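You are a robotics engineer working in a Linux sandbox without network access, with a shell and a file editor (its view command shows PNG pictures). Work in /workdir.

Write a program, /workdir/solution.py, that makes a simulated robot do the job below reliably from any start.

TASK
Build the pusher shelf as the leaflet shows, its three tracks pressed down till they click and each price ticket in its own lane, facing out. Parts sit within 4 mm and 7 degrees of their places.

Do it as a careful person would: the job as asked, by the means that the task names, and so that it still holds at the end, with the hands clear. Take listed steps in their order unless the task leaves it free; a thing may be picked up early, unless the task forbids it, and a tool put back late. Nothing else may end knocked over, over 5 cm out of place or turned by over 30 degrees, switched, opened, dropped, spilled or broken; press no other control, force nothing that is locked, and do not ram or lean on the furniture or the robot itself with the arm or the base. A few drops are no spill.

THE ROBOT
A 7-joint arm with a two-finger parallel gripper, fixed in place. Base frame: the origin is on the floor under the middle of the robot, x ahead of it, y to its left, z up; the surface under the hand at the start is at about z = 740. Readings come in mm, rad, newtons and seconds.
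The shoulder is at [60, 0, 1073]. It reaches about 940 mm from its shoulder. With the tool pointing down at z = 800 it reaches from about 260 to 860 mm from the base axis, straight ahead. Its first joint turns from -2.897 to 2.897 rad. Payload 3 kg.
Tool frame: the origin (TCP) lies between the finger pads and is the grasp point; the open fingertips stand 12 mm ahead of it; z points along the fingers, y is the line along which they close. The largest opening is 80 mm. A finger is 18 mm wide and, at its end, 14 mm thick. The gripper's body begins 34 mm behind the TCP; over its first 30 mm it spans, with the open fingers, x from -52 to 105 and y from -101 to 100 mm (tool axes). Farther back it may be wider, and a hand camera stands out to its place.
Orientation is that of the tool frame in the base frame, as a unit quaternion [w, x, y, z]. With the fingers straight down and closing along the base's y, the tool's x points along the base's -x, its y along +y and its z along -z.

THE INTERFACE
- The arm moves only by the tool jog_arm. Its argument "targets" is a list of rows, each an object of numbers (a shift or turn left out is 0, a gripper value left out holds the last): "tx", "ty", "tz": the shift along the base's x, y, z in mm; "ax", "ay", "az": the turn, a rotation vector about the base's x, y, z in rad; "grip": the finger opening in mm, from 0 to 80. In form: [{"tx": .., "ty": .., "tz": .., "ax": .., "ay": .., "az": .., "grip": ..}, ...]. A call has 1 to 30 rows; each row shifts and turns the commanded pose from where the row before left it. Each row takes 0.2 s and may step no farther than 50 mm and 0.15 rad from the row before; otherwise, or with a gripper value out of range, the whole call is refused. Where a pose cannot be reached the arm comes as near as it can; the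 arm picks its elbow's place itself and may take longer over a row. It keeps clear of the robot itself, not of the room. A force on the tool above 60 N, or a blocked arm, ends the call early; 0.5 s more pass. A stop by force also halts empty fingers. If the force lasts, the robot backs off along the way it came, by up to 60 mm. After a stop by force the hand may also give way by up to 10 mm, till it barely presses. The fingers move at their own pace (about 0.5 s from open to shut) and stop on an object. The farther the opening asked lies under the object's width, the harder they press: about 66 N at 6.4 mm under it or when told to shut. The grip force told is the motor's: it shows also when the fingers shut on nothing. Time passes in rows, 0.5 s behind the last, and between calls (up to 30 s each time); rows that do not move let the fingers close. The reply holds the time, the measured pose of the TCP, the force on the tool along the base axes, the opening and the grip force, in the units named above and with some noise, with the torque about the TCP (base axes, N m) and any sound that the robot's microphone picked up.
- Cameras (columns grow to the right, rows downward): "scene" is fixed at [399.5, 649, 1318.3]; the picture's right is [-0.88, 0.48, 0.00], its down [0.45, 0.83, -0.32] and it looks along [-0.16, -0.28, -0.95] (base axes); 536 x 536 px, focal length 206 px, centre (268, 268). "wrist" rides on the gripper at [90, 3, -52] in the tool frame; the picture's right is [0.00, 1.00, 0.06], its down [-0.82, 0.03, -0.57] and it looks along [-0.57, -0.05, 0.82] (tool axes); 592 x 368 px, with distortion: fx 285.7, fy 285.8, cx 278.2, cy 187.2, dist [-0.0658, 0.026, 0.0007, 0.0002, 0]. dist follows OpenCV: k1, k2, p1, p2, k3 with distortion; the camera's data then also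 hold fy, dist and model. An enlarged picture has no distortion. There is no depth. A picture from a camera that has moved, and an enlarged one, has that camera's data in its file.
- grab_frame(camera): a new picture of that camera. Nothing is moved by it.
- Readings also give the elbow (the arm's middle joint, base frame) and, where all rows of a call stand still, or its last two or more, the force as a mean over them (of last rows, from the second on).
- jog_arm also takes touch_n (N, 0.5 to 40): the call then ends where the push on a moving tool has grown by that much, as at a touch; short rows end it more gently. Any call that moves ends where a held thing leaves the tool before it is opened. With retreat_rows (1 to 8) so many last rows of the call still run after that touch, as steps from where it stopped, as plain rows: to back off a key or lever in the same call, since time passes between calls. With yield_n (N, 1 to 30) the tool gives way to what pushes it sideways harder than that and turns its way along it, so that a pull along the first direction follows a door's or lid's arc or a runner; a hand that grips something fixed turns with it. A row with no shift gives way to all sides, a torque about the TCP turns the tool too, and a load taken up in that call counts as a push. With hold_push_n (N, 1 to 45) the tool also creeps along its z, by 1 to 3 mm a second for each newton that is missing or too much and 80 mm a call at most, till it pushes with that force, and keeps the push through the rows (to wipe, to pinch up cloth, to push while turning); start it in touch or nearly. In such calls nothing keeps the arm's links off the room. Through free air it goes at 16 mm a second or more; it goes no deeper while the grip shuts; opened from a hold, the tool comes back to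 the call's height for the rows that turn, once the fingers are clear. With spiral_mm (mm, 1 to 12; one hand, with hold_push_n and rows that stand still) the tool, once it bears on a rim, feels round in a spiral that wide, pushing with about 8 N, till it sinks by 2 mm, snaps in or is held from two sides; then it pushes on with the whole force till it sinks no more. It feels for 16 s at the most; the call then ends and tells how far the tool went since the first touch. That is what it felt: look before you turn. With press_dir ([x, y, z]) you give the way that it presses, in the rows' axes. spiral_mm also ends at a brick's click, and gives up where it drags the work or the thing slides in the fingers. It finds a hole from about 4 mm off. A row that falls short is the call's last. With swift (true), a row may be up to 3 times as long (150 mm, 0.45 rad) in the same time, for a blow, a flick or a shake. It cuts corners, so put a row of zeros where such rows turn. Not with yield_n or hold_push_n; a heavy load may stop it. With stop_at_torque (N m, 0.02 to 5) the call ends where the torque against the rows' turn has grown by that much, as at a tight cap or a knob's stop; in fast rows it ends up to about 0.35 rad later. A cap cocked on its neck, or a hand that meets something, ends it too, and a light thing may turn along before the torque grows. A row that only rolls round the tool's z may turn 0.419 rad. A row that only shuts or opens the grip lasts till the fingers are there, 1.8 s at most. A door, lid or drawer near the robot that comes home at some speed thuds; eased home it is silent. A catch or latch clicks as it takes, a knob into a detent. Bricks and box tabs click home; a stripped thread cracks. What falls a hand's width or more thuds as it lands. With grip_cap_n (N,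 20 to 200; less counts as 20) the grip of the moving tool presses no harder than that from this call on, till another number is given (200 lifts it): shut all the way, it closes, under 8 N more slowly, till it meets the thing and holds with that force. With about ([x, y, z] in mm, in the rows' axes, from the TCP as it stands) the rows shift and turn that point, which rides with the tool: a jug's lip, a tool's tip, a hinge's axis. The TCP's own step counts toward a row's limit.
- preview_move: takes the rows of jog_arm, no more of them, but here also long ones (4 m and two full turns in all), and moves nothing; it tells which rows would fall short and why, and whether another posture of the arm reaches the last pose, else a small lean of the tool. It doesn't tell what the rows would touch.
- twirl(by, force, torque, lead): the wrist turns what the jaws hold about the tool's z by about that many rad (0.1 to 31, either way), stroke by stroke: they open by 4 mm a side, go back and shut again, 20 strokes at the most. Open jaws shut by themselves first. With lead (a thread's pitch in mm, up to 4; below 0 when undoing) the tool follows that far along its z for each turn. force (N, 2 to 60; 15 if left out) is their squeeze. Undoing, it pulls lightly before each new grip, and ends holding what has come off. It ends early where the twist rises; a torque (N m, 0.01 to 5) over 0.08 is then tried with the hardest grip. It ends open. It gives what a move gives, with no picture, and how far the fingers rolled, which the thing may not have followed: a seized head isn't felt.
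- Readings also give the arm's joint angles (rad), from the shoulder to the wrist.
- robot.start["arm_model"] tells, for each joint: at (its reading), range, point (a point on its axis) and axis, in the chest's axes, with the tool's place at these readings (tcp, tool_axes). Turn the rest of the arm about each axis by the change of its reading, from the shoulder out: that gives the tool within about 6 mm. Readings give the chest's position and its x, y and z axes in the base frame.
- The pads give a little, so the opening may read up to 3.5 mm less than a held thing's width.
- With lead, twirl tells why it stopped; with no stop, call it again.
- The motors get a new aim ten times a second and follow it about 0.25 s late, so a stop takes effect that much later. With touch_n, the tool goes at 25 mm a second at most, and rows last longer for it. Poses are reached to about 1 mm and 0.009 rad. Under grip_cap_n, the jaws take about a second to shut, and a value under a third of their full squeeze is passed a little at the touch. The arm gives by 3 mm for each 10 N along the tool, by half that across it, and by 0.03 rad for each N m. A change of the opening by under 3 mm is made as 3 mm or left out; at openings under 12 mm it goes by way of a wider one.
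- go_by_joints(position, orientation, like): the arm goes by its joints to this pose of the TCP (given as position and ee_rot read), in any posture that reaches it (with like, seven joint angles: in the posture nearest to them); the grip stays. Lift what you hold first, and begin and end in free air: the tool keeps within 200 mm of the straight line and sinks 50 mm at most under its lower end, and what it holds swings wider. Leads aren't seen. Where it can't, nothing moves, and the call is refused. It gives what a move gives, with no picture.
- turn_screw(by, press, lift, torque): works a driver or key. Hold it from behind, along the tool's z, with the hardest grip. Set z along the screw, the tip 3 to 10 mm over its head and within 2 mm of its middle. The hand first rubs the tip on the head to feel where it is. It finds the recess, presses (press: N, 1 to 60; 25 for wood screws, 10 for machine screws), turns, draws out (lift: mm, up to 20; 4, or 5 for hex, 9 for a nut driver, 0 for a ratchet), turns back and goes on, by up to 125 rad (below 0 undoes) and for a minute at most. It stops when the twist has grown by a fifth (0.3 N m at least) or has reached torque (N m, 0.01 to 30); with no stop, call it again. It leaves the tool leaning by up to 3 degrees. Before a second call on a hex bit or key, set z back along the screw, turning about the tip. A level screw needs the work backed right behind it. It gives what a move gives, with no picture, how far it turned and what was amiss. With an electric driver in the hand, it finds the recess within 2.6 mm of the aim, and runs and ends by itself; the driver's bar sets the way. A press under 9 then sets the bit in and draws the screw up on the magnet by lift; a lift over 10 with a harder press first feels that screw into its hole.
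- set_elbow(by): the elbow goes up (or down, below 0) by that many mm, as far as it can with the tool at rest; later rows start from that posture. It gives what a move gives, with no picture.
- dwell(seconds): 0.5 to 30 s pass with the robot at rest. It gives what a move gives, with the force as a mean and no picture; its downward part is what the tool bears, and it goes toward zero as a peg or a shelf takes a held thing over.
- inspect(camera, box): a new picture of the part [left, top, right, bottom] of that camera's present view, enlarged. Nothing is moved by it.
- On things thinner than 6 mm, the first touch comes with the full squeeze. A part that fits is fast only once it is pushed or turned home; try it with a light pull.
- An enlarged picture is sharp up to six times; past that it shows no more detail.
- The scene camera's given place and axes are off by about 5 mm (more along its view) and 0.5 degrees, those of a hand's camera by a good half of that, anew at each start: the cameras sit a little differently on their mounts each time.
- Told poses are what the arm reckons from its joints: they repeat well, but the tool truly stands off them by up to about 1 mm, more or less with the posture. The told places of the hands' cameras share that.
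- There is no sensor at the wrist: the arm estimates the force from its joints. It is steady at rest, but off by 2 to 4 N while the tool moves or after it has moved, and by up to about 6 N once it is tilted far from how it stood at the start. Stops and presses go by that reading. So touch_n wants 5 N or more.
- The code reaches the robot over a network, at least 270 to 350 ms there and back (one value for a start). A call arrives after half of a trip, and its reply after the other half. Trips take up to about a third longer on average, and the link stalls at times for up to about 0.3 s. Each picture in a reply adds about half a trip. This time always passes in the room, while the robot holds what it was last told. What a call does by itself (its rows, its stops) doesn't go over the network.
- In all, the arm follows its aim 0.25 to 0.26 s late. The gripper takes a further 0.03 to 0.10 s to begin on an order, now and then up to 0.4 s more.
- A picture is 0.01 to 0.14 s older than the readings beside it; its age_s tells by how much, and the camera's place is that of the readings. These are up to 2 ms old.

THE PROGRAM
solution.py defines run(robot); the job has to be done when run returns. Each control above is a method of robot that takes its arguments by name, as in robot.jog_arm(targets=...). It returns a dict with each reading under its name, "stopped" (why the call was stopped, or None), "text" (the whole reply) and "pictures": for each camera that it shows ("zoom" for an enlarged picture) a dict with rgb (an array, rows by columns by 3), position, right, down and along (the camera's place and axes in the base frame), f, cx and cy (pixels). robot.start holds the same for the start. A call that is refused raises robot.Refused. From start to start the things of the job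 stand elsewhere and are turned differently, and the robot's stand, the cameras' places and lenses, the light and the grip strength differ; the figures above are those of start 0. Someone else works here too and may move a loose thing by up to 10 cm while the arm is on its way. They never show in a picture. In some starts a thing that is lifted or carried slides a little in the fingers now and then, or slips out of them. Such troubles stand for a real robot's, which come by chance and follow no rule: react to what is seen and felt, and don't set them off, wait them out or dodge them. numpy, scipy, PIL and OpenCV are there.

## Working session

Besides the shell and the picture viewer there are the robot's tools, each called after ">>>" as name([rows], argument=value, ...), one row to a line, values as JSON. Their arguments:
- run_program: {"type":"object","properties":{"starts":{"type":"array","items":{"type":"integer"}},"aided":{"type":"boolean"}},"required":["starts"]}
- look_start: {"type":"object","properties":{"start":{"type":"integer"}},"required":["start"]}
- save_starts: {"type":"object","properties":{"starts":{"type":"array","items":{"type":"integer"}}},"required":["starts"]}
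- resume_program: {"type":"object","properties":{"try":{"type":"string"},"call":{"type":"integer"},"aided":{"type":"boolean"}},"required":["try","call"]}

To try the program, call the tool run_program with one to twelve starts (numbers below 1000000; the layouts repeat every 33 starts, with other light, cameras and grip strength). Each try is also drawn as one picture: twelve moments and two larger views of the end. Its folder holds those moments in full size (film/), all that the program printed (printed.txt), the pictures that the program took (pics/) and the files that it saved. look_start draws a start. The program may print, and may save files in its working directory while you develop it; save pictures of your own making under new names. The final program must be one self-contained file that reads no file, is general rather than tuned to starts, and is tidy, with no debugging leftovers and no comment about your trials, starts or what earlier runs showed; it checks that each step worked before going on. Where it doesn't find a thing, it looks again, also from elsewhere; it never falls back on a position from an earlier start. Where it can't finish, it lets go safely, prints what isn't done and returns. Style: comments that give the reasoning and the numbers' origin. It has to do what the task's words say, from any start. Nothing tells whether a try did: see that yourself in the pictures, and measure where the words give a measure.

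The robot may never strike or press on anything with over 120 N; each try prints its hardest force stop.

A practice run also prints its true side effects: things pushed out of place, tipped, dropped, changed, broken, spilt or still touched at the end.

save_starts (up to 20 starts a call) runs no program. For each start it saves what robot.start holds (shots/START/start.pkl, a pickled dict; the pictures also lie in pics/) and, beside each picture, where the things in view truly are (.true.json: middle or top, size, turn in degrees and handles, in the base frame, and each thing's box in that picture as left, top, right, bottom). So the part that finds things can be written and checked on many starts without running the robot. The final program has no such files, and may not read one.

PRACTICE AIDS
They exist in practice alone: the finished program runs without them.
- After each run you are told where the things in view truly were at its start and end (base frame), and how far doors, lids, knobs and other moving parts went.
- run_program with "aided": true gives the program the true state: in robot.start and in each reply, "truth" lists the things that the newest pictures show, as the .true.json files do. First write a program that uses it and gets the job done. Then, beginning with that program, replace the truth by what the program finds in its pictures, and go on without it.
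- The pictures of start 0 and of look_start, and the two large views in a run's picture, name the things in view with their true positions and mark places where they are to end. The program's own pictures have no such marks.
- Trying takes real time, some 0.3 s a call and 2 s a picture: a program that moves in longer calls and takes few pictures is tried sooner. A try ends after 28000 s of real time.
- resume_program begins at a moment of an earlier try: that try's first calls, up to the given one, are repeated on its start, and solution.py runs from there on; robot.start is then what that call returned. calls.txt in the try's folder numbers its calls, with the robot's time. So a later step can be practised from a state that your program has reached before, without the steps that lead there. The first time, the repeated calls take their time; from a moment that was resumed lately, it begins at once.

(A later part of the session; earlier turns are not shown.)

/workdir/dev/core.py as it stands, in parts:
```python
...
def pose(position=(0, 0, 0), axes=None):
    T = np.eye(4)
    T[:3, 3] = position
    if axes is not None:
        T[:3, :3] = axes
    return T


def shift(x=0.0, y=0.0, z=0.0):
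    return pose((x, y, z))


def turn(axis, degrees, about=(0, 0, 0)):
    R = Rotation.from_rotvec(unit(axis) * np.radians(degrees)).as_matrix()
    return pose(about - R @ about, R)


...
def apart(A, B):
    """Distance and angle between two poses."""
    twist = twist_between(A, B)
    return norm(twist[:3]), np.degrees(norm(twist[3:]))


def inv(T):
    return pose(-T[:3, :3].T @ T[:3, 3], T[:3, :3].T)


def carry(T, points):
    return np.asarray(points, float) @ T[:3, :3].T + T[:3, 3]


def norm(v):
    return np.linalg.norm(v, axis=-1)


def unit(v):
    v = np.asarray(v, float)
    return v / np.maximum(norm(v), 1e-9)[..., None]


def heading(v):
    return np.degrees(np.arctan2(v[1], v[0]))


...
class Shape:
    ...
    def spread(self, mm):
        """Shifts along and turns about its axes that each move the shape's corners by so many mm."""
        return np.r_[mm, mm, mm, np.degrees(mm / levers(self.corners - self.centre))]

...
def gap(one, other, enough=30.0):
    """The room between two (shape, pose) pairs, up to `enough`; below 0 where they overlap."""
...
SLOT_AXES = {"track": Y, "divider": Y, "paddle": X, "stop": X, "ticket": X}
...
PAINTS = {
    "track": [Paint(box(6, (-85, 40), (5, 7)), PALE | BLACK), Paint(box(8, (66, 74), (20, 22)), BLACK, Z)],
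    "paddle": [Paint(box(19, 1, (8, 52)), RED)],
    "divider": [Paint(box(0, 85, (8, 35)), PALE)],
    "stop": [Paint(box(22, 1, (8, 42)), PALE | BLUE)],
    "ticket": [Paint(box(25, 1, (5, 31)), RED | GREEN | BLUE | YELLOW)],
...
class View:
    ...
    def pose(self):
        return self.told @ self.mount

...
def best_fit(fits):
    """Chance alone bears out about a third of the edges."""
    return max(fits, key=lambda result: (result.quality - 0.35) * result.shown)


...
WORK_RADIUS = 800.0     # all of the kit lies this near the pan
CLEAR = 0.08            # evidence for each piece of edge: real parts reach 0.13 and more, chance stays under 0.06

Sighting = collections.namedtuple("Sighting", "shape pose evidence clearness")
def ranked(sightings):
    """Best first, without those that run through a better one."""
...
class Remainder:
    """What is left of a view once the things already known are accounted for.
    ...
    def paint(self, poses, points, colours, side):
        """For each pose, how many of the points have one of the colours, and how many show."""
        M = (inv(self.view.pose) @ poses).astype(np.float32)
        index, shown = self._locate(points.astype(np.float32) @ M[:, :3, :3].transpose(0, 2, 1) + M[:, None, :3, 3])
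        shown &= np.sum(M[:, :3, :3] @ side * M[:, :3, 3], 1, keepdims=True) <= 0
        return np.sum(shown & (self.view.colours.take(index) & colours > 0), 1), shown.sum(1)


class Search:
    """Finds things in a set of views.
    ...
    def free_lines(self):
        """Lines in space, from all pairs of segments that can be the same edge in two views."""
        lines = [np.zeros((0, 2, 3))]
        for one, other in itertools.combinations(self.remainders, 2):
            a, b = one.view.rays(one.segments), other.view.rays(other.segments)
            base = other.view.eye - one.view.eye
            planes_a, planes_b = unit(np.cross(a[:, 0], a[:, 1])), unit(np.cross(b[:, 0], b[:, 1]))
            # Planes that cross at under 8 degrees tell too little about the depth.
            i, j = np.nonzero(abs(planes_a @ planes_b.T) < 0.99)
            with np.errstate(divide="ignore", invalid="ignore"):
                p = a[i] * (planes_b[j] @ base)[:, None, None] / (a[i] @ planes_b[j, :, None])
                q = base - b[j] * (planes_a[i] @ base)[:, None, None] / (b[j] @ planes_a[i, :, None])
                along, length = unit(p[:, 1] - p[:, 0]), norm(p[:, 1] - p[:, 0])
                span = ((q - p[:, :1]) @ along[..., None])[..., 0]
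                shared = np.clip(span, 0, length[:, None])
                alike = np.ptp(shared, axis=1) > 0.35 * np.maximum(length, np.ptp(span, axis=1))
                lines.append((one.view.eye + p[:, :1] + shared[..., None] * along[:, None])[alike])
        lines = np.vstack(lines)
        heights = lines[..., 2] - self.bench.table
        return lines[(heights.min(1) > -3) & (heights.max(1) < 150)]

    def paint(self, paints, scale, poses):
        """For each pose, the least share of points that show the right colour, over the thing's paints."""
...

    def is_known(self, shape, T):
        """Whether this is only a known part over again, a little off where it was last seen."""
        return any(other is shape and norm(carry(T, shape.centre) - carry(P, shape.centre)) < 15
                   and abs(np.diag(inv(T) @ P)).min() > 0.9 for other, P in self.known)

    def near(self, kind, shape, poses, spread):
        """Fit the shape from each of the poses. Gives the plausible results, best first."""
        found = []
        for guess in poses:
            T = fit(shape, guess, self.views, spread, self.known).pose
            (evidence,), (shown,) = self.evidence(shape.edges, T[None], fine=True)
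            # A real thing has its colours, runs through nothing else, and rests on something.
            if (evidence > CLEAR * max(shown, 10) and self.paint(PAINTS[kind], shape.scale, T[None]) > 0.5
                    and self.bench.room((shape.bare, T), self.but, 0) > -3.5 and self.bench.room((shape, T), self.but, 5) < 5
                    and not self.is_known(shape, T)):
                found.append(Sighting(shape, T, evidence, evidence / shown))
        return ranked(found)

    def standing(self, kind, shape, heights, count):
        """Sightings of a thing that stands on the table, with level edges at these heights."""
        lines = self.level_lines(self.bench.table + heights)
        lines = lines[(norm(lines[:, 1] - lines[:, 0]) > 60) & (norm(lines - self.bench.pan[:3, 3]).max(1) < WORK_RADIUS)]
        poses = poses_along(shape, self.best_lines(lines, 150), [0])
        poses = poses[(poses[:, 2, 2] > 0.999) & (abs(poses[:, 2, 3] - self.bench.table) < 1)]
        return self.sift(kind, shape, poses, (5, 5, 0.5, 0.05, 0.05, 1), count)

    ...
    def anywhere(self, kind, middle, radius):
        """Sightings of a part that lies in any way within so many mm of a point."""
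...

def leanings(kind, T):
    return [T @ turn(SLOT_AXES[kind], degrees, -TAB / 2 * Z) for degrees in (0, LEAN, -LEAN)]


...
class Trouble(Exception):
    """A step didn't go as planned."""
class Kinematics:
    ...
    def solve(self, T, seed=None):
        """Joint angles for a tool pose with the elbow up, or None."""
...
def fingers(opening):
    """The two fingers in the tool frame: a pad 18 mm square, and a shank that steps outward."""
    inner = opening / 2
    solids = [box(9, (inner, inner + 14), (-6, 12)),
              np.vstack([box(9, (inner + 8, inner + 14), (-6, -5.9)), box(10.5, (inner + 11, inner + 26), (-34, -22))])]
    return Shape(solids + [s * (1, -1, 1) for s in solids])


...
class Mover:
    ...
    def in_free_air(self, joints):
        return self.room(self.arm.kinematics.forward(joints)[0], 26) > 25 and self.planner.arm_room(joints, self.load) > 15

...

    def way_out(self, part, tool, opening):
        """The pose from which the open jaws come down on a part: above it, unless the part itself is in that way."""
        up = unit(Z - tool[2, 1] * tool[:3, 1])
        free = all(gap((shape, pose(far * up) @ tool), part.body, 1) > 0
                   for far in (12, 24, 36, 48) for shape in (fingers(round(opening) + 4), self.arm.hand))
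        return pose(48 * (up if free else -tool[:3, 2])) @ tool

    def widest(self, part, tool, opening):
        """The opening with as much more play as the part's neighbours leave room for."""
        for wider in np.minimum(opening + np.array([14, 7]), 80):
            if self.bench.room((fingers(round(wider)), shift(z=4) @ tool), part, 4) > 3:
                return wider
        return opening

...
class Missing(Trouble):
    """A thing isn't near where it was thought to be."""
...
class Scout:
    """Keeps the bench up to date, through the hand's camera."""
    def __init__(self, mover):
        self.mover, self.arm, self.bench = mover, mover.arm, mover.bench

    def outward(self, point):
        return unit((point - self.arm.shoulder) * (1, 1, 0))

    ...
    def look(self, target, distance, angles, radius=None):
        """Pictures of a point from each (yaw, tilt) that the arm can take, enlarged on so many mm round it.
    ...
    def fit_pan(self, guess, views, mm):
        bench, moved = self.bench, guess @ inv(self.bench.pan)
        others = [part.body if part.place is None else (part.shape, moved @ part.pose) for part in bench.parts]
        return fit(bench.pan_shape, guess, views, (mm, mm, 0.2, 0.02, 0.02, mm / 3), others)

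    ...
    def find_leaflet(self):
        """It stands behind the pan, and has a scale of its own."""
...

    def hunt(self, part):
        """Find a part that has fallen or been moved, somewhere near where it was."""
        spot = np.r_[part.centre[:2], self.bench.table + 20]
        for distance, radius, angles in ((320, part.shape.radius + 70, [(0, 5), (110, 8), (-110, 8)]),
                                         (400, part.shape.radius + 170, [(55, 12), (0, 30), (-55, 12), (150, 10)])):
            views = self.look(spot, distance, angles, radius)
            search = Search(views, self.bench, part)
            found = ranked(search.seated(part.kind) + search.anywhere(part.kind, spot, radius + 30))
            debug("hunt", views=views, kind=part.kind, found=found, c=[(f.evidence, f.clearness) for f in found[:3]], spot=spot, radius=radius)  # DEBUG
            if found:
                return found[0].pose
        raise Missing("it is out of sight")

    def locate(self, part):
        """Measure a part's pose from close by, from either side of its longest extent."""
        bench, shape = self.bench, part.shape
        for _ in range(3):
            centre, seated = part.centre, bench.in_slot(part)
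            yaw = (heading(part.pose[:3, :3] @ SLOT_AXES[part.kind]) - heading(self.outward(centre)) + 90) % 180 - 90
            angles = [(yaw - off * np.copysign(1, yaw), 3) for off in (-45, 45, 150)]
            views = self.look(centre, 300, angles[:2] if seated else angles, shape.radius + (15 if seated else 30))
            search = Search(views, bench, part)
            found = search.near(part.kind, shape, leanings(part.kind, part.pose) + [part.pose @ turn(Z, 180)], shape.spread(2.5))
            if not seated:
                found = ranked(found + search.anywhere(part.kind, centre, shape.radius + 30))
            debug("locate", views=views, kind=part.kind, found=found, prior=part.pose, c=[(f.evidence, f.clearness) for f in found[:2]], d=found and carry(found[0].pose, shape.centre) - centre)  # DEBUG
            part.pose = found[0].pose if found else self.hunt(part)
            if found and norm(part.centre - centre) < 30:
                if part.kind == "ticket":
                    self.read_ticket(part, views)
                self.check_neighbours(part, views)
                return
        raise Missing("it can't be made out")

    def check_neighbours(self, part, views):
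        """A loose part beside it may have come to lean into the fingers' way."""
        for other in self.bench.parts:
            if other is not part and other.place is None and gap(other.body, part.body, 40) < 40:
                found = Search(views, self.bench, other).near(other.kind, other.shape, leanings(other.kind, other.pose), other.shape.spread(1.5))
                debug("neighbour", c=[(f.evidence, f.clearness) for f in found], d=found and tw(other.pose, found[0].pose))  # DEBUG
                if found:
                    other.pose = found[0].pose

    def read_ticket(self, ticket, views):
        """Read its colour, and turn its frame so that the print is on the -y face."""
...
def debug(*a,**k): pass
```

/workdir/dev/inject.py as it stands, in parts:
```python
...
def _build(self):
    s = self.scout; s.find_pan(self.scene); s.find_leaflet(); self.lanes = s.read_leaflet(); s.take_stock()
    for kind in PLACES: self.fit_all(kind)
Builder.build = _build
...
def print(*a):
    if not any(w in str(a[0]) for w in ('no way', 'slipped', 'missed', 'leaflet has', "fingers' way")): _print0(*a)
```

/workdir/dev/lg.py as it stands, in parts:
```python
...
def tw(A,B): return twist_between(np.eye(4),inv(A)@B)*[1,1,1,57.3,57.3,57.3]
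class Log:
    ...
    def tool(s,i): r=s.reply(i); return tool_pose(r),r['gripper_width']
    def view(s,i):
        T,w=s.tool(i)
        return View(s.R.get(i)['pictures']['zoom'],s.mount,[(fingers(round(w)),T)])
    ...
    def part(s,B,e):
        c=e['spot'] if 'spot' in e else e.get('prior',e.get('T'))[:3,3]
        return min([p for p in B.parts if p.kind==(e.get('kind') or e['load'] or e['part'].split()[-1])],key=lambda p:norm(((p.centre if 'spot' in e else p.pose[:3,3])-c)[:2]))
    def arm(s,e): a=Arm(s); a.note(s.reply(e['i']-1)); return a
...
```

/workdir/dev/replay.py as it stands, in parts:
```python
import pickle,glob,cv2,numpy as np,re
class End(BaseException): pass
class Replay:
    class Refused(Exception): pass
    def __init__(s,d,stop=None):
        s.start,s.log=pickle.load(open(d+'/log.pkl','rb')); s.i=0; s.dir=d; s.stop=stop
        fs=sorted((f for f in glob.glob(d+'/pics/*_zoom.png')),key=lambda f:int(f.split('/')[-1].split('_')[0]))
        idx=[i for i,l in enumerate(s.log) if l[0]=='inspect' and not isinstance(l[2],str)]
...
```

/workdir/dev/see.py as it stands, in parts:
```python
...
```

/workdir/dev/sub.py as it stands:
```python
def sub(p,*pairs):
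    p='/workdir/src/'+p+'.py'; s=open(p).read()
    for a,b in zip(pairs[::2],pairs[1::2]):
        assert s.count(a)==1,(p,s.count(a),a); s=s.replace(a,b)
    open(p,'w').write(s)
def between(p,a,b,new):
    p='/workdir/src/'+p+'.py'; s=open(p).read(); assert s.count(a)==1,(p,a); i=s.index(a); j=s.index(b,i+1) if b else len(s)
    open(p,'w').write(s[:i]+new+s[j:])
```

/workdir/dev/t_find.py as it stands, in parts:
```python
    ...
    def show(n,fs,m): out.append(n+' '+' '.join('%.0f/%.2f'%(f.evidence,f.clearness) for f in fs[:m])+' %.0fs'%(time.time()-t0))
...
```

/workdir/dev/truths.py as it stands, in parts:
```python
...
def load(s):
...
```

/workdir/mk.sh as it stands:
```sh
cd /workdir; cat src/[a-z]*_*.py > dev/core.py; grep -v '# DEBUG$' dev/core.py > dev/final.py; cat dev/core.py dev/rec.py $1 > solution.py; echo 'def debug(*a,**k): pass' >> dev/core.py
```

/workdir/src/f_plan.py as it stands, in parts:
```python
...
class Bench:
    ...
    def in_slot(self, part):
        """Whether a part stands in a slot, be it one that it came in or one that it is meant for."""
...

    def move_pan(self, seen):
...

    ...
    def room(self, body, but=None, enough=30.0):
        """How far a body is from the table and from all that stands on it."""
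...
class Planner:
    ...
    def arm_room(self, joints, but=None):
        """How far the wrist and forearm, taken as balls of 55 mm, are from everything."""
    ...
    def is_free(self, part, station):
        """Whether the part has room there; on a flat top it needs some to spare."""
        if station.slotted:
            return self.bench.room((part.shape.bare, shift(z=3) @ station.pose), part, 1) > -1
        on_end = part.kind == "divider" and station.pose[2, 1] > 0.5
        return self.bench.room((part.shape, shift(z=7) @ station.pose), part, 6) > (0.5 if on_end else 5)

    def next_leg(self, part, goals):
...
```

```bash
cd /workdir/dev && cat > /tmp/e.py <<'E'
from sub import *
between('h_look','    def check_pan(self):','    def find_leaflet(self):','''    def sweep_for_pan(self, views):
        """The pose within 14 cm and 30 degrees at which most edges of the pan and of the parts on it show."""
        bench = self.bench
        remainders = [Remainder(view, [], bench.fixtures["leaflet"]) for view in views]
        bodies = [(bench.pan_shape, bench.pan)] + [part.body for part in bench.parts if part.place is not None]
        shifts, found = np.array([shift(x, y) for x, y in itertools.product(range(-140, 141, 5), repeat=2)]), []
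        for yaw in range(-30, 31, 3):
            moves = shifts @ turn(Z, yaw, bench.pan[:3, 3])
            evidence = sum(remainder.evidence(shape.edges[::3], moves @ T, False)[0] for remainder in remainders for shape, T in bodies)
            found.append((evidence.max(), moves[evidence.argmax()] @ bench.pan))
        return max(found, key=lambda entry: entry[0])[1]

    def check_pan(self):
        """Measure the pan anew: it lies loose, and shifts under a push."""
        bench = self.bench
        # A true fit mostly has a quality over 0.6, a false one under 0.3.
        for enough in (0.55, 0.35):
            # From over its middle lane, the rails show between the dividers.
            yaw = heading(bench.pan[:, 1]) - heading(self.outward(bench.pan[:3, 3]))
            views = self.look(bench.pan[:3, 3], 360, [(yaw, 5), (yaw + 45, 26)], 170)
            best = best_fit(self.fit_pan(bench.pan, views, mm) for mm in (2, 10))
            debug("pan", q=best.quality, d=tw(bench.pan, best.pose)[[0, 1, 2, 5]], views=views)  # DEBUG
            if best.quality > enough:
                bench.move_pan(best.pose)
                return
            views = self.look(bench.pan[:3, 3], 500, [(yaw, 10), (yaw - 70, 22)], 280)
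            bench.move_pan(self.fit_pan(self.sweep_for_pan(views), views, 6).pose)
        raise Trouble("the pan can't be made out")

''')
E
PYTHONPATH=. python /tmp/e.py; cd ..; sh mk.sh
cat > /tmp/l.py <<'E'
import sys; sys.path.insert(0,'dev')
from lg import *
rng=np.random.default_rng(0)
for d in ['13:0','13:7','13:12','15:103','15:110']:
    L=Log(d); P=[e for e in L.ev if e['name']=='pan']
    print(d,end=' ')
    for e in (P[0],P[len(P)//2],min(P,key=lambda e:e['q']),P[-1]):
        ii=[i for i in range(e['i']-8,e['i']) if L.log[i][0]=='inspect'][-2:]
        V=[L.view(i) for i in ii]; B=L.bench(e); s=Scout(Mover(L.arm(e),B))
        if d[:2]=='13': B.move_pan(shift(*rng.uniform(-90,90,2))@B.pan@turn(Z,rng.uniform(-20,20)))
        t=time.time(); T=s.sweep_for_pan(V); f=s.fit_pan(T,V,6); print('| q%.2f>%.2f'%(e['q'],f.quality),np.round(apart(f.pose,e['pan'])),'%.0fs'%(time.time()-t),end=' ')
    print()
E
python /tmp/l.py
```

```text
13:0 | q0.87>0.87 [0. 0.] 1s | q0.91>0.91 [0. 0.] 3s | q0.87>0.87 [0. 0.] 1s | q0.95>0.70 [1. 0.] 4s 
13:7 | q0.75>0.75 [1. 0.] 1s | q0.80>0.77 [0. 0.] 3s | q0.42>0.37 [2. 0.] 4s | q0.44>0.46 [1. 1.] 5s 
13:12 | q0.85>0.85 [0. 0.] 1s | q0.89>0.90 [0. 0.] 3s | q0.63>0.63 [1. 0.] 4s | q0.81>0.59 [1. 0.] 5s 
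15:103 | q0.91>0.58 [51.  0.] 1s | q0.42>0.95 [109.   7.] 3s | q0.02>0.91 [116.   9.] 3s | q0.30>0.76 [27.  6.] 4s 
15:110 | q0.77>0.77 [0. 0.] 1s | q0.77>0.77 [0. 0.] 2s | q0.00>0.28 [117.   8.] 3s | q0.10>0.19 [123.  10.] 4s 
```

```bash
cd /workdir/dev && cat > /tmp/e.py <<'E'
from sub import *
between('h_look','    def sweep_for_pan(self, views):','    def find_leaflet(self):','''    def sweep_for_pan(self, views):
        """The best fit of a pan that has been shoved by up to 14 cm and 30 degrees, with all that is fitted on it."""
        bench = self.bench
        remainders = [Remainder(view, [], bench.fixtures["leaflet"]) for view in views]
        bodies = [(bench.pan_shape, bench.pan)] + [part.body for part in bench.parts if part.place is not None]
        shifts = np.array([shift(x, y) for x, y in itertools.product(range(-140, 141, 5), repeat=2)])
        moves = [shifts @ turn(Z, yaw, bench.pan[:3, 3]) for yaw in range(-30, 31, 3)]
        evidence = np.hstack([sum(remainder.evidence(shape.edges[::3], some @ T, False)[0]
                                  for remainder in remainders for shape, T in bodies) for some in moves])
        poses, guesses = np.vstack(moves)[np.argsort(-evidence)] @ bench.pan, [bench.pan]
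        for _ in range(12):
            guesses.append(poses[0])
            poses = poses[norm(poses[:, :3, 3] - poses[0, :3, 3]) > 16]
        return best_fit(self.fit_pan(guess, views, 8) for guess in guesses)

    def check_pan(self):
        """Measure the pan anew: it lies loose, and shifts under a push."""
        bench = self.bench
        # Shifted along its rails it still fits by half, so any marked fall in quality is looked into.
        for enough in (max(self.pan_quality - 0.15, 0.35), 0.35):
            # From over its middle lane, the rails show between the dividers.
            yaw = heading(bench.pan[:, 1]) - heading(self.outward(bench.pan[:3, 3]))
            views = self.look(bench.pan[:3, 3], 360, [(yaw, 5), (yaw + 45, 26)], 170)
            best = best_fit(self.fit_pan(bench.pan, views, mm) for mm in (2, 10))
            debug("pan", q=best.quality, d=tw(bench.pan, best.pose)[[0, 1, 2, 5]], views=views, sweep=best.quality <= enough)  # DEBUG
            if best.quality > enough:
                self.pan_quality = best.quality
                bench.move_pan(best.pose)
                return
            bench.move_pan(self.sweep_for_pan(self.look(bench.pan[:3, 3], 500, [(yaw, 10), (yaw - 70, 22)], 280)).pose)
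        raise Trouble("the pan can't be made out")

''')
sub('h_look','''        self.mover, self.arm, self.bench = mover, mover.arm, mover.bench
''','''        self.mover, self.arm, self.bench = mover, mover.arm, mover.bench
        self.pan_quality = 0.85     # how well the pan fitted when it was last seen
''')
E
PYTHONPATH=. python /tmp/e.py; cd ..; sh mk.sh
sed -i 's/T=s.sweep_for_pan(V); f=s.fit_pan(T,V,6)/f=s.sweep_for_pan(V)/' /tmp/l.py; python /tmp/l.py
sed -e 's/^_INJ = .*/_INJ = dict(divider=3)/' -e 's/for kind in PLACES: self.fit_all(kind)/for kind in list(PLACES)[:3]: self.fit_all(kind)/' dev/inject.py > dev/inject_d.py; sh mk.sh dev/inject_d.py
```

```text
13:0 | q0.87>0.87 [0. 0.] 1s | q0.91>0.91 [0. 0.] 3s | q0.87>0.87 [0. 0.] 1s | q0.95>0.70 [1. 0.] 5s 
13:7 | q0.75>0.75 [1. 0.] 1s | q0.80>0.77 [0. 0.] 4s | q0.42>0.40 [28.  0.] 5s | q0.44>0.46 [1. 1.] 5s 
13:12 | q0.85>0.85 [0. 0.] 1s | q0.89>0.90 [0. 0.] 3s | q0.63>0.63 [1. 0.] 5s | q0.81>0.56 [1. 0.] 5s 
15:103 | q0.91>0.91 [0. 0.] 1s | q0.42>0.95 [109.   7.] 4s | q0.02>0.91 [116.   9.] 4s | q0.30>0.76 [27.  6.] 4s 
15:110 | q0.77>0.77 [0. 0.] 1s | q0.77>0.77 [0. 0.] 3s | q0.00>0.37 [142.   8.] 4s | q0.10>0.39 [102.  10.] 4s 
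```

>>> run_program(starts=[101,103,107,110])

```text
start 101: the program ran to its end; ended at 2424 s after 1020 calls; force stops 0; side effects: none; picture: runs/016_start101/film.png
truly, at the start (base frame, mm): lane divider middle [616.0, 348.0, 794.0], turned 97.0 degrees; lane divider middle [612.0, 381.0, 794.0], turned 97.0 degrees; lane divider middle [607.0, 414.0, 794.0], turned 97.0 degrees; lane divider middle [603.0, 447.0, 794.0], turned 97.0 degrees; pusher paddle middle [708.0, -255.0, 785.0], turned -90.0 degrees; pusher paddle middle [701.0, -171.0, 785.0], turned -85.0 degrees; pusher paddle middle [694.0, -88.0, 785.0], turned -85.0 degrees; lane stop middle [835.0, -213.0, 780.0], turned -86.0 degrees; lane stop middle [829.0, -130.0, 780.0], turned -86.0 degrees; lane stop middle [823.0, -46.0, 780.0], turned -86.0 degrees; chuck price ticket middle [577.0, -69.0, 773.0], turned 88.0 degrees; round price ticket middle [574.0, -153.0, 773.0], turned -90.0 degrees; lean price ticket middle [572.0, -236.0, 773.0], turned 88.0 degrees; pusher track middle [597.0, 494.0, 768.0], turned 97.0 degrees; pusher track middle [590.0, 545.0, 768.0], turned 97.0 degrees; pusher track middle [643.0, 680.0, 760.0], turned 98.0 degrees
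truly, at the end (base frame, mm): lane divider middle [633.0, 7.0, 798.0], turned -95.0 degrees; lane divider middle [680.0, 69.0, 795.0], turned -89.0 degrees; lane divider middle [647.0, 170.0, 798.0], turned -95.0 degrees; lane divider middle [641.0, 90.0, 798.0], turned -95.0 degrees; pusher paddle middle [703.0, 31.0, 814.0], turned 85.0 degrees; pusher paddle middle [710.0, 124.0, 811.0], turned -95.0 degrees; pusher paddle middle [716.0, 203.0, 811.0], turned -95.0 degrees; lane stop middle [835.0, -213.0, 780.0], turned -86.0 degrees; lane stop middle [829.0, -130.0, 780.0], turned -86.0 degrees; lane stop middle [823.0, -46.0, 780.0], turned -86.0 degrees; chuck price ticket middle [578.0, -69.0, 773.0], turned 88.0 degrees; round price ticket middle [574.0, -153.0, 773.0], turned -90.0 degrees; lean price ticket middle [572.0, -236.0, 773.0], turned 88.0 degrees; pusher track middle [644.0, 130.0, 772.0], turned -95.0 degrees; pusher track middle [651.0, 209.0, 772.0], turned -95.0 degrees; pusher track middle [637.0, 51.0, 772.0], turned -95.0 degrees
divider: it can't be made out
divider: it can't be made out
divider: it can't be made out
divider: it is out of sight
divider: it can't be made out
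divider: it can't be made out
Not done: 1 divider(s) not fitted; 3 stop(s) not fitted; 3 ticket(s) not fitted
real 1896 cpu 390

start 103: the program ran to its end; ended at 1757 s after 804 calls; force stops 0; side effects: none; picture: runs/016_start103/film.png
truly, at the start (base frame, mm): lane divider middle [626.0, 328.0, 808.0], turned 92.0 degrees; lane divider middle [624.0, 366.0, 808.0], turned 92.0 degrees; lane divider middle [623.0, 404.0, 808.0], turned 92.0 degrees; lane divider middle [621.0, 441.0, 808.0], turned 92.0 degrees; pusher paddle middle [610.0, -269.0, 798.0], turned -76.0 degrees; pusher paddle middle [596.0, -175.0, 798.0], turned -85.0 degrees; pusher paddle middle [581.0, -81.0, 798.0], turned 103.0 degrees; lane stop middle [468.0, -70.0, 792.0], turned 98.0 degrees; lane stop middle [482.0, -165.0, 792.0], turned 98.0 degrees; lane stop middle [496.0, -259.0, 792.0], turned -82.0 degrees; chuck price ticket middle [719.0, -301.0, 784.0], turned 98.0 degrees; round price ticket middle [706.0, -207.0, 784.0], turned 101.0 degrees; lean price ticket middle [693.0, -112.0, 784.0], turned -82.0 degrees; pusher track middle [619.0, 495.0, 778.0], turned 92.0 degrees; pusher track middle [617.0, 555.0, 778.0], turned 92.0 degrees; pusher track middle [571.0, 707.0, 765.0], turned -70.0 degrees
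truly, at the end (base frame, mm): lane divider middle [204.0, -74.0, 48.0], turned 166.0 degrees; lane divider middle [635.0, 194.0, 812.0], turned -89.0 degrees; lane divider middle [637.0, 107.0, 812.0], turned -89.0 degrees; lane divider middle [638.0, 8.0, 812.0], turned -89.0 degrees; pusher paddle middle [713.0, 58.0, 828.0], turned -90.0 degrees; pusher paddle middle [712.0, 149.0, 828.0], turned -90.0 degrees; pusher paddle middle [710.0, 241.0, 828.0], turned 90.0 degrees; lane stop middle [468.0, -70.0, 792.0], turned 98.0 degrees; lane stop middle [482.0, -165.0, 792.0], turned 98.0 degrees; lane stop middle [496.0, -259.0, 792.0], turned -82.0 degrees; chuck price ticket middle [719.0, -301.0, 784.0], turned 98.0 degrees; round price ticket middle [706.0, -207.0, 784.0], turned 101.0 degrees; lean price ticket middle [693.0, -112.0, 784.0], turned -82.0 degrees; pusher track middle [636.0, 149.0, 782.0], turned -89.0 degrees; pusher track middle [635.0, 239.0, 782.0], turned -89.0 degrees; pusher track middle [637.0, 58.0, 782.0], turned -89.0 degrees
divider: it can't be made out
divider: the arm has no free way
divider: the arm has no free way
divider: the arm has no free way
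Not done: 1 divider(s) not fitted; 3 stop(s) not fitted; 3 ticket(s) not fitted
real 1455 cpu 212

start 107: the program ran to its end; ended at 1704 s after 824 calls; force stops 0; side effects: none; picture: runs/016_start107/film.png
truly, at the start (base frame, mm): lane divider middle [543.0, 148.0, 791.0], turned 90.0 degrees; lane divider middle [543.0, 181.0, 791.0], turned 90.0 degrees; lane divider middle [543.0, 214.0, 791.0], turned 90.0 degrees; lane divider middle [544.0, 247.0, 791.0], turned 90.0 degrees; pusher paddle middle [659.0, -407.0, 782.0], turned 98.0 degrees; pusher paddle middle [653.0, -324.0, 782.0], turned -90.0 degrees; pusher paddle middle [646.0, -241.0, 782.0], turned -86.0 degrees; lane stop middle [512.0, -257.0, 777.0], turned 101.0 degrees; lane stop middle [527.0, -339.0, 777.0], turned 103.0 degrees; lane stop middle [542.0, -420.0, 777.0], turned 100.0 degrees; chuck price ticket middle [744.0, -283.0, 770.0], turned -80.0 degrees; lean price ticket middle [759.0, -365.0, 770.0], turned -80.0 degrees; round price ticket middle [774.0, -446.0, 770.0], turned -80.0 degrees; pusher track middle [544.0, 294.0, 765.0], turned 90.0 degrees; pusher track middle [544.0, 346.0, 765.0], turned 90.0 degrees; pusher track middle [515.0, 461.0, 758.0], turned 90.0 degrees
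truly, at the end (base frame, mm): lane divider middle [710.0, -150.0, 795.0], turned -87.0 degrees; lane divider middle [499.0, -71.0, 742.0], turned -178.0 degrees; lane divider middle [707.0, -71.0, 795.0], turned -87.0 degrees; lane divider middle [635.0, -82.0, 855.0], turned 93.0 degrees; pusher paddle middle [776.0, -117.0, 811.0], turned 91.0 degrees; pusher paddle middle [827.0, -36.0, 752.0], turned -104.0 degrees; pusher paddle middle [844.0, 50.0, 745.0], turned -127.0 degrees; lane stop middle [512.0, -257.0, 777.0], turned 101.0 degrees; lane stop middle [527.0, -339.0, 777.0], turned 103.0 degrees; lane stop middle [542.0, -420.0, 777.0], turned 100.0 degrees; chuck price ticket middle [744.0, -283.0, 770.0], turned -80.0 degrees; lean price ticket middle [759.0, -365.0, 770.0], turned -80.0 degrees; round price ticket middle [774.0, -446.0, 770.0], turned -80.0 degrees; pusher track middle [704.0, -27.0, 768.0], turned -87.0 degrees; pusher track middle [700.0, 51.0, 768.0], turned -87.0 degrees; pusher track middle [708.0, -106.0, 768.0], turned -87.0 degrees
divider: the arm has no free way
divider: the arm has no free way
divider: the arm has no free way
divider: the arm has no free way
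divider: the arm has no free way
divider: the arm has no free way
divider: the arm has no free way
divider: the arm has no free way
divider: the arm has no free way
divider: the arm has no free way
divider: the arm has no free way
divider: the arm has no free way
Not done: 2 divider(s) not fitted; 3 stop(s) not fitted; 3 ticket(s) not fitted
real 1349 cpu 179

start 110: the program ran to its end; ended at 992 s after 463 calls; force stops 0; side effects: none; picture: runs/016_start110/film.png
truly, at the start (base frame, mm): lane divider middle [603.0, 406.0, 786.0], turned 114.0 degrees; lane divider middle [589.0, 438.0, 786.0], turned 114.0 degrees; lane divider middle [575.0, 469.0, 786.0], turned 114.0 degrees; lane divider middle [562.0, 501.0, 786.0], turned 114.0 degrees; pusher paddle middle [605.0, -49.0, 777.0], turned -77.0 degrees; pusher paddle middle [617.0, -135.0, 777.0], turned 98.0 degrees; pusher paddle middle [630.0, -221.0, 777.0], turned 98.0 degrees; lane stop middle [504.0, -61.0, 772.0], turned 98.0 degrees; lane stop middle [517.0, -147.0, 772.0], turned 98.0 degrees; lane stop middle [529.0, -233.0, 772.0], turned 98.0 degrees; chuck price ticket middle [715.0, -77.0, 764.0], turned -74.0 degrees; round price ticket middle [738.0, -161.0, 764.0], turned -74.0 degrees; lean price ticket middle [762.0, -244.0, 764.0], turned 106.0 degrees; pusher track middle [542.0, 546.0, 759.0], turned 114.0 degrees; pusher track middle [520.0, 596.0, 759.0], turned 114.0 degrees; pusher track middle [452.0, 655.0, 753.0], turned 114.0 degrees
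truly, at the end (base frame, mm): lane divider middle [655.0, 78.0, 790.0], turned -72.0 degrees; lane divider middle [630.0, 156.0, 790.0], turned -72.0 degrees; lane divider middle [605.0, 235.0, 790.0], turned -72.0 degrees; lane divider middle [580.0, 314.0, 790.0], turned -72.0 degrees; pusher paddle middle [658.0, 296.0, 804.0], turned 108.0 degrees; pusher paddle middle [683.0, 217.0, 804.0], turned 107.0 degrees; pusher paddle middle [708.0, 138.0, 804.0], turned -73.0 degrees; lane stop middle [504.0, -61.0, 772.0], turned 98.0 degrees; lane stop middle [517.0, -147.0, 772.0], turned 98.0 degrees; lane stop middle [529.0, -233.0, 772.0], turned 98.0 degrees; pusher track middle [617.0, 196.0, 763.0], turned -72.0 degrees; pusher track middle [592.0, 275.0, 763.0], turned -72.0 degrees; pusher track middle [642.0, 117.0, 763.0], turned -72.0 degrees; shelf pan middle [596.0, 189.0, 745.0], turned -72.0 degrees; divider holder middle [550.0, 528.0, 743.0], turned -66.0 degrees; leaflet middle [913.0, 278.0, 867.0], turned -86.0 degrees
Not done: 3 stop(s) not fitted; 3 ticket(s) not fitted
real 817 cpu 102
```

```bash
cd /workdir && sed -i 's/\[:520\]/[:int(__import__("os").environ.get("W",520))]/' dev/ep.py && W=1100 python dev/ep.py 16
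```

```text
== runs/016_start101
  91[4:0>0s(0)] t-0/4 !INJECT 97Hdiv(-201,-32,-2|90) 101[4:7>0s(0)] t-1/4 lo-1 OK
  112[4:0>0s(0)] t0/4 !INJECT 118Hdiv(-187,-132,-4|10) 121[61:36>58f(5) 4:67>24s(7)] t-1/59 125slid[-8,1,-1,1,-1,-6] 127L(95,-95,56|35) 129[~4:59>24s(11) 4:0>0s(0)] t-0/12 pan0.80[ 7.  0. -0.  2.] 134Hdiv(-321,-55,57|88) 135L(-321,-51,59|71) 138[~4:36>67f(15) 62:58>32f(5) 4:67>24s(7)] t1/3 144L- 145Hdiv(54,62,47|50) 147[23:38>12f(4) 62:0>0f(2) 56:36>67f(10) 4:67>24s(7)] t-3/0 !fingers miss 153[4:29>24s(4)] t0/4 lo11 159settle0.90/0.74 161L(-40,20,-1|90) OK
  164L- 165Hdiv(-214,-253,95|83) 166L- 167Hdiv- 168Hdiv(-160,-238,41|84) 169L- 170Hdiv- 171Hdiv(-485,-338,-17|74) !an't be made STOCK 183L- 184Hdiv- 185Hdiv(-630,-161,46|75) 186L- 187Hdiv(-654,-168,41|87) 188L- 189Hdiv(-651,-192,38|85) !an't be made STOCK 202[4:68>24s(7)] t0/4 !INJECT 208Hdiv(233,4,-4|12) 212[23:12>0f(1) 62:30>47f(3) 4:67>24s(7)] t-3/21 219[~62:30>47f(4) 4:67>24s(7)] t-0/61 225L(54,52,47|51) 226L(131,-81,93|69) 228[4:68>24s(7)] t-0/4 lo-1 OK
  237L- 238Hdiv- 239Hdiv(-663,-47,64|76) 240L- 241Hdiv- 242Hdiv(-715,138,36|68) 243L(-703,40,51|83) !an't be made STOCK 254L- 255Hdiv- 256Hdiv(-53,347,65|52) 257L- 258Hdiv- 259Hdiv- !s out of sig STOCK 270L- 271Hdiv- 272Hdiv(-669,-115,-21|74) 273L- 274Hdiv(-686,-52,-19|89) 275L- 276Hdiv- 277Hdiv(-679,-75,-20|70) !an't be made STOCK 288L- 289Hdiv- 290Hdiv(-682,3,44|75) 291L- 292Hdiv- 293Hdiv(-679,9,41|72) 294L- 295Hdiv- 296Hdiv(-667,-9,62|72) !an't be made STOCK END
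== runs/016_start103
  90[4:0>0s(0)] t1/4 !INJECT 97Hdiv(-143,-109,27|16) 102[26:16>0f(1)] t-4/26 106slid[-4,0,0,0,-18,1] 108L(-402,-6,-3|1) 109[None] !hand has no  113[4:16>12s(0)] t-0/4 !INJECT 119Hdiv(-168,-46,-2|16) 121[None] !hand has no  125[~4:13>12s(5) 4:0>0s(0)] t0/4 !INJECT 131Hdiv(-216,3,-3|1) 135[None] !hand has no  139[4:11>0s(0)] t-0/4 lo-1 OK
  150[71:21>65f(6) 4:38>54s(11) 4:0>0s(0)] t1/0 !fingers miss 156[71:36>67f(8) 4:67>24s(6)] t-1/70 162L(148,-93,106|69) 163[4:68>24s(6)] t0/4 lo-0 OK
  173[26:1>0f(1) 71:12>65f(6) 4:67>24s(6)] t0/26 180[71:12>65f(6) 4:67>24s(6)] t1/70 186L- 187Hdiv(213,-230,-18|58) 188L- 189Hdiv- 190Hdiv(338,-235,-26|82) 191L- 192Hdiv(401,-408,55|62) !an't be made STOCK 205[64:25>53f(5) 4:67>24s(6)] t0/64 209slid[19,6,-1,0,4,34] 211L(146,3,4|88) 212L(32,-95,105|69) 214[4:68>24s(7)] !arm has no f 217L(-740,163,49|34) 218L- 219Hdiv- 220Hdiv(-786,139,24|37) 222[None] !hand has no  225[4:68>24s(10)] !arm has no f 229[None] !hand has no  232[~4:66>24s(11)] !arm has no f 236[None] !hand has no  239[4:57>36s(5) 4:0>0s(0)] t0/4 lo2 247[4:0>0s(0)] t-0/4 lo-1 OK
== runs/016_start107
  93[4:0>0s(0)] t0/4 !INJECT 99Hdiv(-190,-123,6|89) 102[4:0>0s(0)] t-0/4 lo-1 OK
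  113[4:0>0s(0)] t1/4 !INJECT 119Hdiv(-169,-48,-15|22) 121[~23:10>12f(1) 61:30>47f(4) 4:46>45s(10) 4:0>0s(0)] t1/22 128[61:30>47f(4) 4:46>45s(10) 4:0>0s(0)] t-0/61 134L(129,-20,92|69) 135[4:49>45s(8) 4:0>0s(0)] t-1/4 lo10 141settle0.80/0.87 sp10 lo11 144settle0.81/0.86 sp11 150L(125,15,65|75) 151L(29,-27,31|18) 153[61:19>67f(6) 4:38>54s(8) 4:0>0s(0)] t-1/61 159L- 160Hdiv(130,-82,91|69) 162[4:41>54s(9) 4:0>0s(0)] !arm has no f 167[4:12>12s(0)] t0/4 lo-1 OK
  177[4:0>0s(0)] t0/4 !INJECT 183Hdiv(-220,-165,-13|7) 185[~60:15>65f(9) 4:46>45s(7) 4:0>0s(0)] t0/59 191L- 192Hdiv- 193Hdiv(50,-84,91|68) 195[4:49>45s(8) 4:0>0s(0)] !arm has no f 199[4:49>45s(8) 4:0>0s(0)] !arm has no f 203[4:41>54s(9) 4:12>12s(0)] !arm has no f 207[4:49>45s(7) 4:0>0s(0)] !arm has no f 211[4:41>54s(9) 4:12>12s(0)] !arm has no f 215[4:49>45s(11) 4:0>0s(0)] !arm has no f 219[4:41>54s(12) 4:12>12s(0)] !arm has no f 223[~4:45>45s(11) 4:0>0s(0)] !arm has no f 227[~4:45>45s(12) 4:12>12s(0)] !arm has no f 231[4:49>45s(11) 4:0>0s(0)] !arm has no f 235[~4:37>54s(12) 4:12>12s(0)] t0/0 !fingers miss pan0.74[-6.  2.  0. -0.] 239L(50,-84,92|69) 240[4:49>45s(8) 4:0>0s(0)] !arm has no f END
== runs/016_start110
  98[4:0>0s(0)] t1/4 !INJECT 104Hdiv(-202,-46,-7|89) 106[4:4>0s(0)] t0/4 lo-1 OK
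  117[4:0>0s(0)] t-0/4 !INJECT 123Hdiv(-274,65,-5|90) 126[4:12>12s(0)] t-0/4 lo-1 OK
  136[4:0>0s(0)] t-0/4 !INJECT 142Hdiv(-218,7,-1|90) 144[4:6>0s(0)] t1/4 lo-1 OK
```

```bash
cd /workdir && cat > /tmp/l.py <<'E'
import pickle,glob,numpy as np,collections
R=collections.defaultdict(list)
for d in sorted(glob.glob('runs/01[3-6]_*')):
    try: ev=pickle.load(open(d+'/ev.pkl','rb'))
    except: continue
    S=[e for e in ev if e['name'] in('locate','hunt')]
    for e,n in zip(S,S[1:]):
        if e['name']=='hunt' and e['found'] and n['name']=='locate' and n['kind']==e['kind']:
            ok=bool(n['found']) and np.linalg.norm(n['d'])<8
            R[e['kind'],'hunt',ok].append(e['c'][0])
        if e['name']=='locate' and e['found']: R[e['kind'],'loc',bool(np.linalg.norm(e['d'])<8)].append(e['c'][0])
for k in sorted(R):
    a=np.array(R[k]); print(k,len(a),'ev',np.percentile(a[:,0],[0,10,50,90,100]).round(),'cl',np.percentile(a[:,1],[0,10,50,90,100]).round(2))
E
python /tmp/l.py; sed -n '181,186p' runs/016_start103/ev.txt | cut -c1-150;  python dev/see.py 16:103 184 185.0 186.0
```

```text
('divider', 'hunt', np.False_) 17 ev [10. 14. 27. 40. 49.] cl [0.09 0.09 0.13 0.16 0.25]
('divider', 'hunt', np.True_) 37 ev [16. 27. 42. 52. 65.] cl [0.08 0.17 0.24 0.31 0.35]
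('divider', 'loc', False) 42 ev [12. 18. 36. 50. 57.] cl [0.09 0.12 0.22 0.31 0.34]
('divider', 'loc', True) 270 ev [12. 21. 32. 59. 69.] cl [0.1  0.19 0.24 0.31 0.36]
('paddle', 'hunt', np.True_) 5 ev [23. 23. 25. 27. 28.] cl [0.24 0.25 0.3  0.32 0.33]
('paddle', 'loc', True) 124 ev [ 9. 11. 15. 21. 30.] cl [0.15 0.19 0.25 0.29 0.32]
('stop', 'hunt', False) 9 ev [ 7. 10. 14. 18. 19.] cl [0.08 0.09 0.12 0.14 0.14]
('stop', 'hunt', np.True_) 7 ev [15. 15. 24. 29. 29.] cl [0.11 0.16 0.29 0.33 0.33]
('stop', 'loc', False) 1 ev [9. 9. 9. 9. 9.] cl [0.1 0.1 0.1 0.1 0.1]
('stop', 'loc', True) 95 ev [ 8. 12. 16. 26. 35.] cl [0.17 0.23 0.27 0.34 0.37]
('ticket', 'hunt', np.False_) 4 ev [ 9. 11. 17. 18. 19.] cl [0.11 0.12 0.15 0.16 0.16]
('ticket', 'hunt', np.True_) 7 ev [17. 18. 25. 27. 28.] cl [0.18 0.25 0.3  0.32 0.32]
('ticket', 'loc', False) 6 ev [ 9. 16. 25. 26. 26.] cl [0.1  0.19 0.29 0.31 0.31]
('ticket', 'loc', True) 111 ev [10. 12. 14. 24. 28.] cl [0.2  0.24 0.27 0.3  0.33]
('track', 'hunt', np.True_) 4 ev [31. 33. 44. 63. 69.] cl [0.14 0.15 0.21 0.3  0.32]
('track', 'loc', False) 3 ev [40. 40. 42. 54. 56.] cl [0.18 0.19 0.2  0.25 0.27]
('track', 'loc', True) 129 ev [21. 23. 28. 50. 57.] cl [0.15 0.18 0.22 0.24 0.27]
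180@552 plan part=divider way=71:12>65f(6) 4:67>24s(6)
181@558 take short=0.60 off=[-0.6 0.5 -0.3 -0.1 -0.4 0.5] w=71 opening=70
182@559 A q=0.90 d=[-0.2 -0.3 1.2 0.2 0.2 0.2]
183@560 haul n=38 top=278
184@563 B q0=0.85 q=0.87 d=[0.2 -0.5 0.1 0.0 -0.0 -0.3]
185@575 pan q=0.92 d=[-0.1 -0.0 -0.0 -0.0] sweep=False
```

View /tmp/a.png

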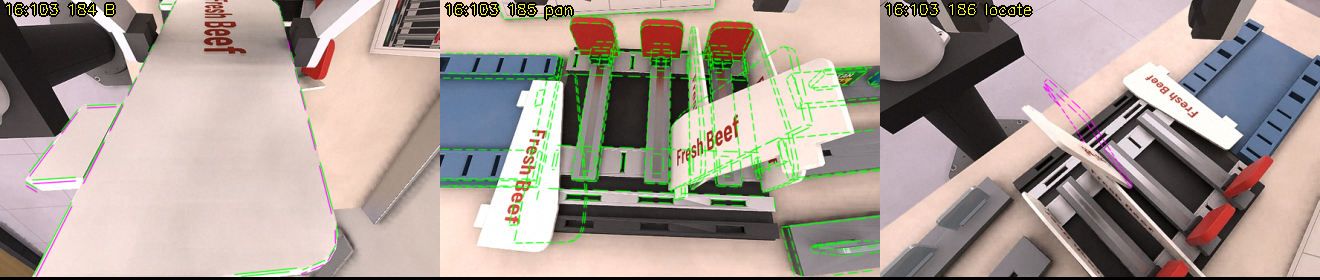

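```bash
cd /workdir/dev && cat > /tmp/e.py <<'E'
from sub import *
sub('d2_search','''CLEAR = 0.08            # evidence for each piece of edge: real parts reach 0.13 and more, chance stays under 0.06
''','''FAINT, CLEAR = 0.08, 0.17       # evidence for each piece of edge: real parts have 0.1 to 0.35, chance up to 0.16
''','''(heights.max(1) < 150)]''','''(heights.max(1) < 260)]     # a divider on end is the tallest''',
'''def leanings(kind, T):
    return''','''def on_end(kind, T):
    return kind == "divider" and T[2, 1] > 0.5


def leanings(kind, T):
    """The poses into which a part may have sagged."""
    if on_end(kind, T):
        return [T @ turn(Z, degrees, -105 * Y) for degrees in (0, 4, -4, 8, -8)]
    return''')
between('d2_search','            # A real thing has its colours','    def standing(self','''            clearness = evidence / max(shown, 10)
            if clearness > FAINT and self.is_possible(kind, shape, T) and (clearness > CLEAR or self.is_steady(shape, T)):
                found.append(Sighting(shape, T, evidence, clearness))
        return ranked(found)

''')
between('d2_search','    def is_known(self','    def near(self','''    def is_possible(self, kind, shape, T):
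        """A real thing has its colours, runs through nothing else, rests on something, and isn't a known one over again."""
        return (self.paint(PAINTS[kind], shape.scale, T[None]) > 0.5
                and self.bench.room((shape.bare, T), self.but, 0) > -3.5 and self.bench.room((shape, T), self.but, 5) < 5
                and not any(other is shape and norm(carry(T, shape.centre) - carry(P, shape.centre)) < 15
                            and abs(np.diag(inv(T) @ P)).min() > 0.9 for other, P in self.known))

    def is_steady(self, shape, T):
        """Whether a thing lies on a face or leans on something."""
        return abs(T[2, :3]).max() > 0.99 or any(gap((shape, T), other, 5) < 5 for other in self.known)

''')
sub('f_plan','''        on_end = part.kind == "divider" and station.pose[2, 1] > 0.5
        return self.bench.room((part.shape, shift(z=7) @ station.pose), part, 6) > (0.5 if on_end else 5)
''','''        return self.bench.room((part.shape, shift(z=7) @ station.pose), part, 6) > (0.5 if on_end(part.kind, station.pose) else 5)
''')
between('h_look','    def hunt(self, part):','    def check_neighbours(self','''    def hunt(self, part):
        """Find a part that has fallen or been moved, somewhere near where it was."""
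        spot, found = np.r_[part.centre[:2], self.bench.table + 20], []
        for distance, radius, angles in ((320, part.shape.radius + 70, [(0, 5), (110, 8), (-110, 8)]),
                                         (400, part.shape.radius + 170, [(55, 12), (0, 30), (-55, 12), (150, 10)])):
            views = self.look(spot, distance, angles, radius)
            search = Search(views, self.bench, part)
            found = ranked(found + search.seated(part.kind) + search.anywhere(part.kind, spot, radius + 30))
            debug("hunt", views=views, kind=part.kind, found=found, c=[(f.evidence, f.clearness) for f in found[:3]], spot=spot, radius=radius)  # DEBUG
            if found and found[0].clearness > CLEAR:
                break
        if not found:
            raise Missing("it is out of sight")
        return found[0].pose

    def locate(self, part):
        """Measure a part's pose from close by, from either side of its longest extent."""
        bench, shape, last_seen = self.bench, part.shape, part.pose
        for _ in range(3):
            centre, seated = part.centre, bench.in_slot(part)
            yaw = (heading(part.pose[:3, :3] @ SLOT_AXES[part.kind]) - heading(self.outward(centre)) + 90) % 180 - 90
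            angles = [(yaw - off * np.copysign(1, yaw), 3) for off in (-45, 45, 150)]
            views = self.look(centre, 300, angles[:2] if seated else angles, shape.radius + (15 if seated else 30))
            search = Search(views, bench, part)
            found = search.near(part.kind, shape, leanings(part.kind, part.pose) + [part.pose @ turn(Z, 180)], shape.spread(2.5))
            if not (seated and found and found[0].clearness > CLEAR):
                found = ranked(found + search.anywhere(part.kind, centre, shape.radius + 30))
            debug("locate", views=views, kind=part.kind, found=found, prior=part.pose, c=[(f.evidence, f.clearness) for f in found[:2]], d=found and carry(found[0].pose, shape.centre) - centre)  # DEBUG
            part.pose = found[0].pose if found else self.hunt(part)
            if found and norm(part.centre - centre) < 30:
                if part.kind == "ticket":
                    self.read_ticket(part, views)
                self.check_neighbours(part, views)
                return
        part.pose = last_seen
        raise Missing("it can't be made out")

''')
between('g_move','    def way_out(self','    def widest(self','''    def way_out(self, part, tool, opening):
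        """The pose from which the open jaws come on a part: above it, unless the part itself is in that way."""
        up = unit(Z - tool[2, 1] * tool[:3, 1])
        free = not on_end(part.kind, part.pose) and all(gap((shape, pose(far * up) @ tool), part.body, 1) > 0
                                                        for far in (12, 24, 36, 48) for shape in (fingers(round(opening) + 4), self.arm.hand))
        return pose(48 * (up if free else -tool[:3, 2])) @ tool

''')
E
PYTHONPATH=. python /tmp/e.py; cd ..; sh mk.sh
cat > /tmp/l.py <<'E'
import sys; sys.path.insert(0,'dev')
from lg import *
for r,n in (('16:107',195),('16:107',203),('16:107',162),('16:103',214)):
    L=Log(r); e=L.ev[n]; B=L.bench(e); arm=L.arm(e); arm.opening=28; m=Mover(arm,B); p=L.part(B,e); K=arm.kinematics
    T=m.way_out(p,e['legs'][0][0],28); post=K.solve(T); print(r,n,T[:3,3]-B.table*Z,T[:3,2],T[:3,0],post)
    for h in B.table+np.arange(160,401,40):
        end=shift(z=max(h-T[2,3],0))@T; j=K.solve(end,post); j0=K.solve(shift(z=max(h-arm.tool[2,3],0))@arm.tool,arm.joints)
        print('  ',round(h-B.table),None if j is None else (round(m.room(end,26)),round(m.planner.arm_room(j)),''.join('.' if m.in_free_air(q) else 'x' for q in np.linspace(j0 if j0 is not None else arm.joints,j,14))),end='')
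    print()
for r,n in (('16:103',186),('16:107',191),('16:107',159),('16:101',225),('16:101',144)):
    L=Log(r); e=L.ev[n]; B=L.bench(e); p=L.part(B,e); s=Search(L.views(e),B,p)
    f=s.near(p.kind,p.shape,leanings(p.kind,p.pose),p.shape.spread(2.5)); g=s.anywhere(p.kind,p.centre,p.shape.radius+30)
    print(r,n,[[(round(x.evidence),round(float(x.clearness),2),(inv(B.pan)@x.pose)[:3,3].round().tolist()) for x in y[:2]] for y in (f,g)])
E
python /tmp/l.py
```

```text
16:107 195 [ 691.3 -102.2  161.4] [-0.7  0.2 -0.7] [-0.7 -0.3  0.7] None
   160 None   200 None   240 None   280 None   320 None   360 None   400 None
16:107 203 [ 691.5 -183.4  166.2] [-0.6  0.3 -0.8] [-0.8 -0.3  0.5] None
   160 None   200 None   240 None   280 None   320 None   360 None   400 None
16:107 162 [ 679.5 -207.7  227.7] [-0.6  0.3 -0.8] [-0.8 -0.3  0.5] None
   160 None   200 None   240 None   280 None   320 None   360 None   400 None
16:103 214 [625.6 127.4 166.5] [-0.9 -0.2 -0.4] [-0.4  0.3  0.9] None
   160 None   200 None   240 None   280 None   320 None   360 None   400 None
16:103 186 [[(22, 0.12, [57.0, -93.0, 106.0])], [(23, 0.12, [58.0, -93.0, 108.0])]]
16:107 191 [[(32, 0.18, [50.0, -84.0, 92.0])], [(32, 0.18, [50.0, -84.0, 92.0])]]
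16:107 159 [[], [(33, 0.18, [129.0, -82.0, 92.0])]]
16:101 225 [[(32, 0.17, [129.0, -82.0, 93.0])], [(31, 0.18, [54.0, 52.0, 47.0]), (31, 0.17, [129.0, -82.0, 93.0])]]
16:101 144 [[], [(37, 0.2, [129.0, -100.0, 93.0])]]
```

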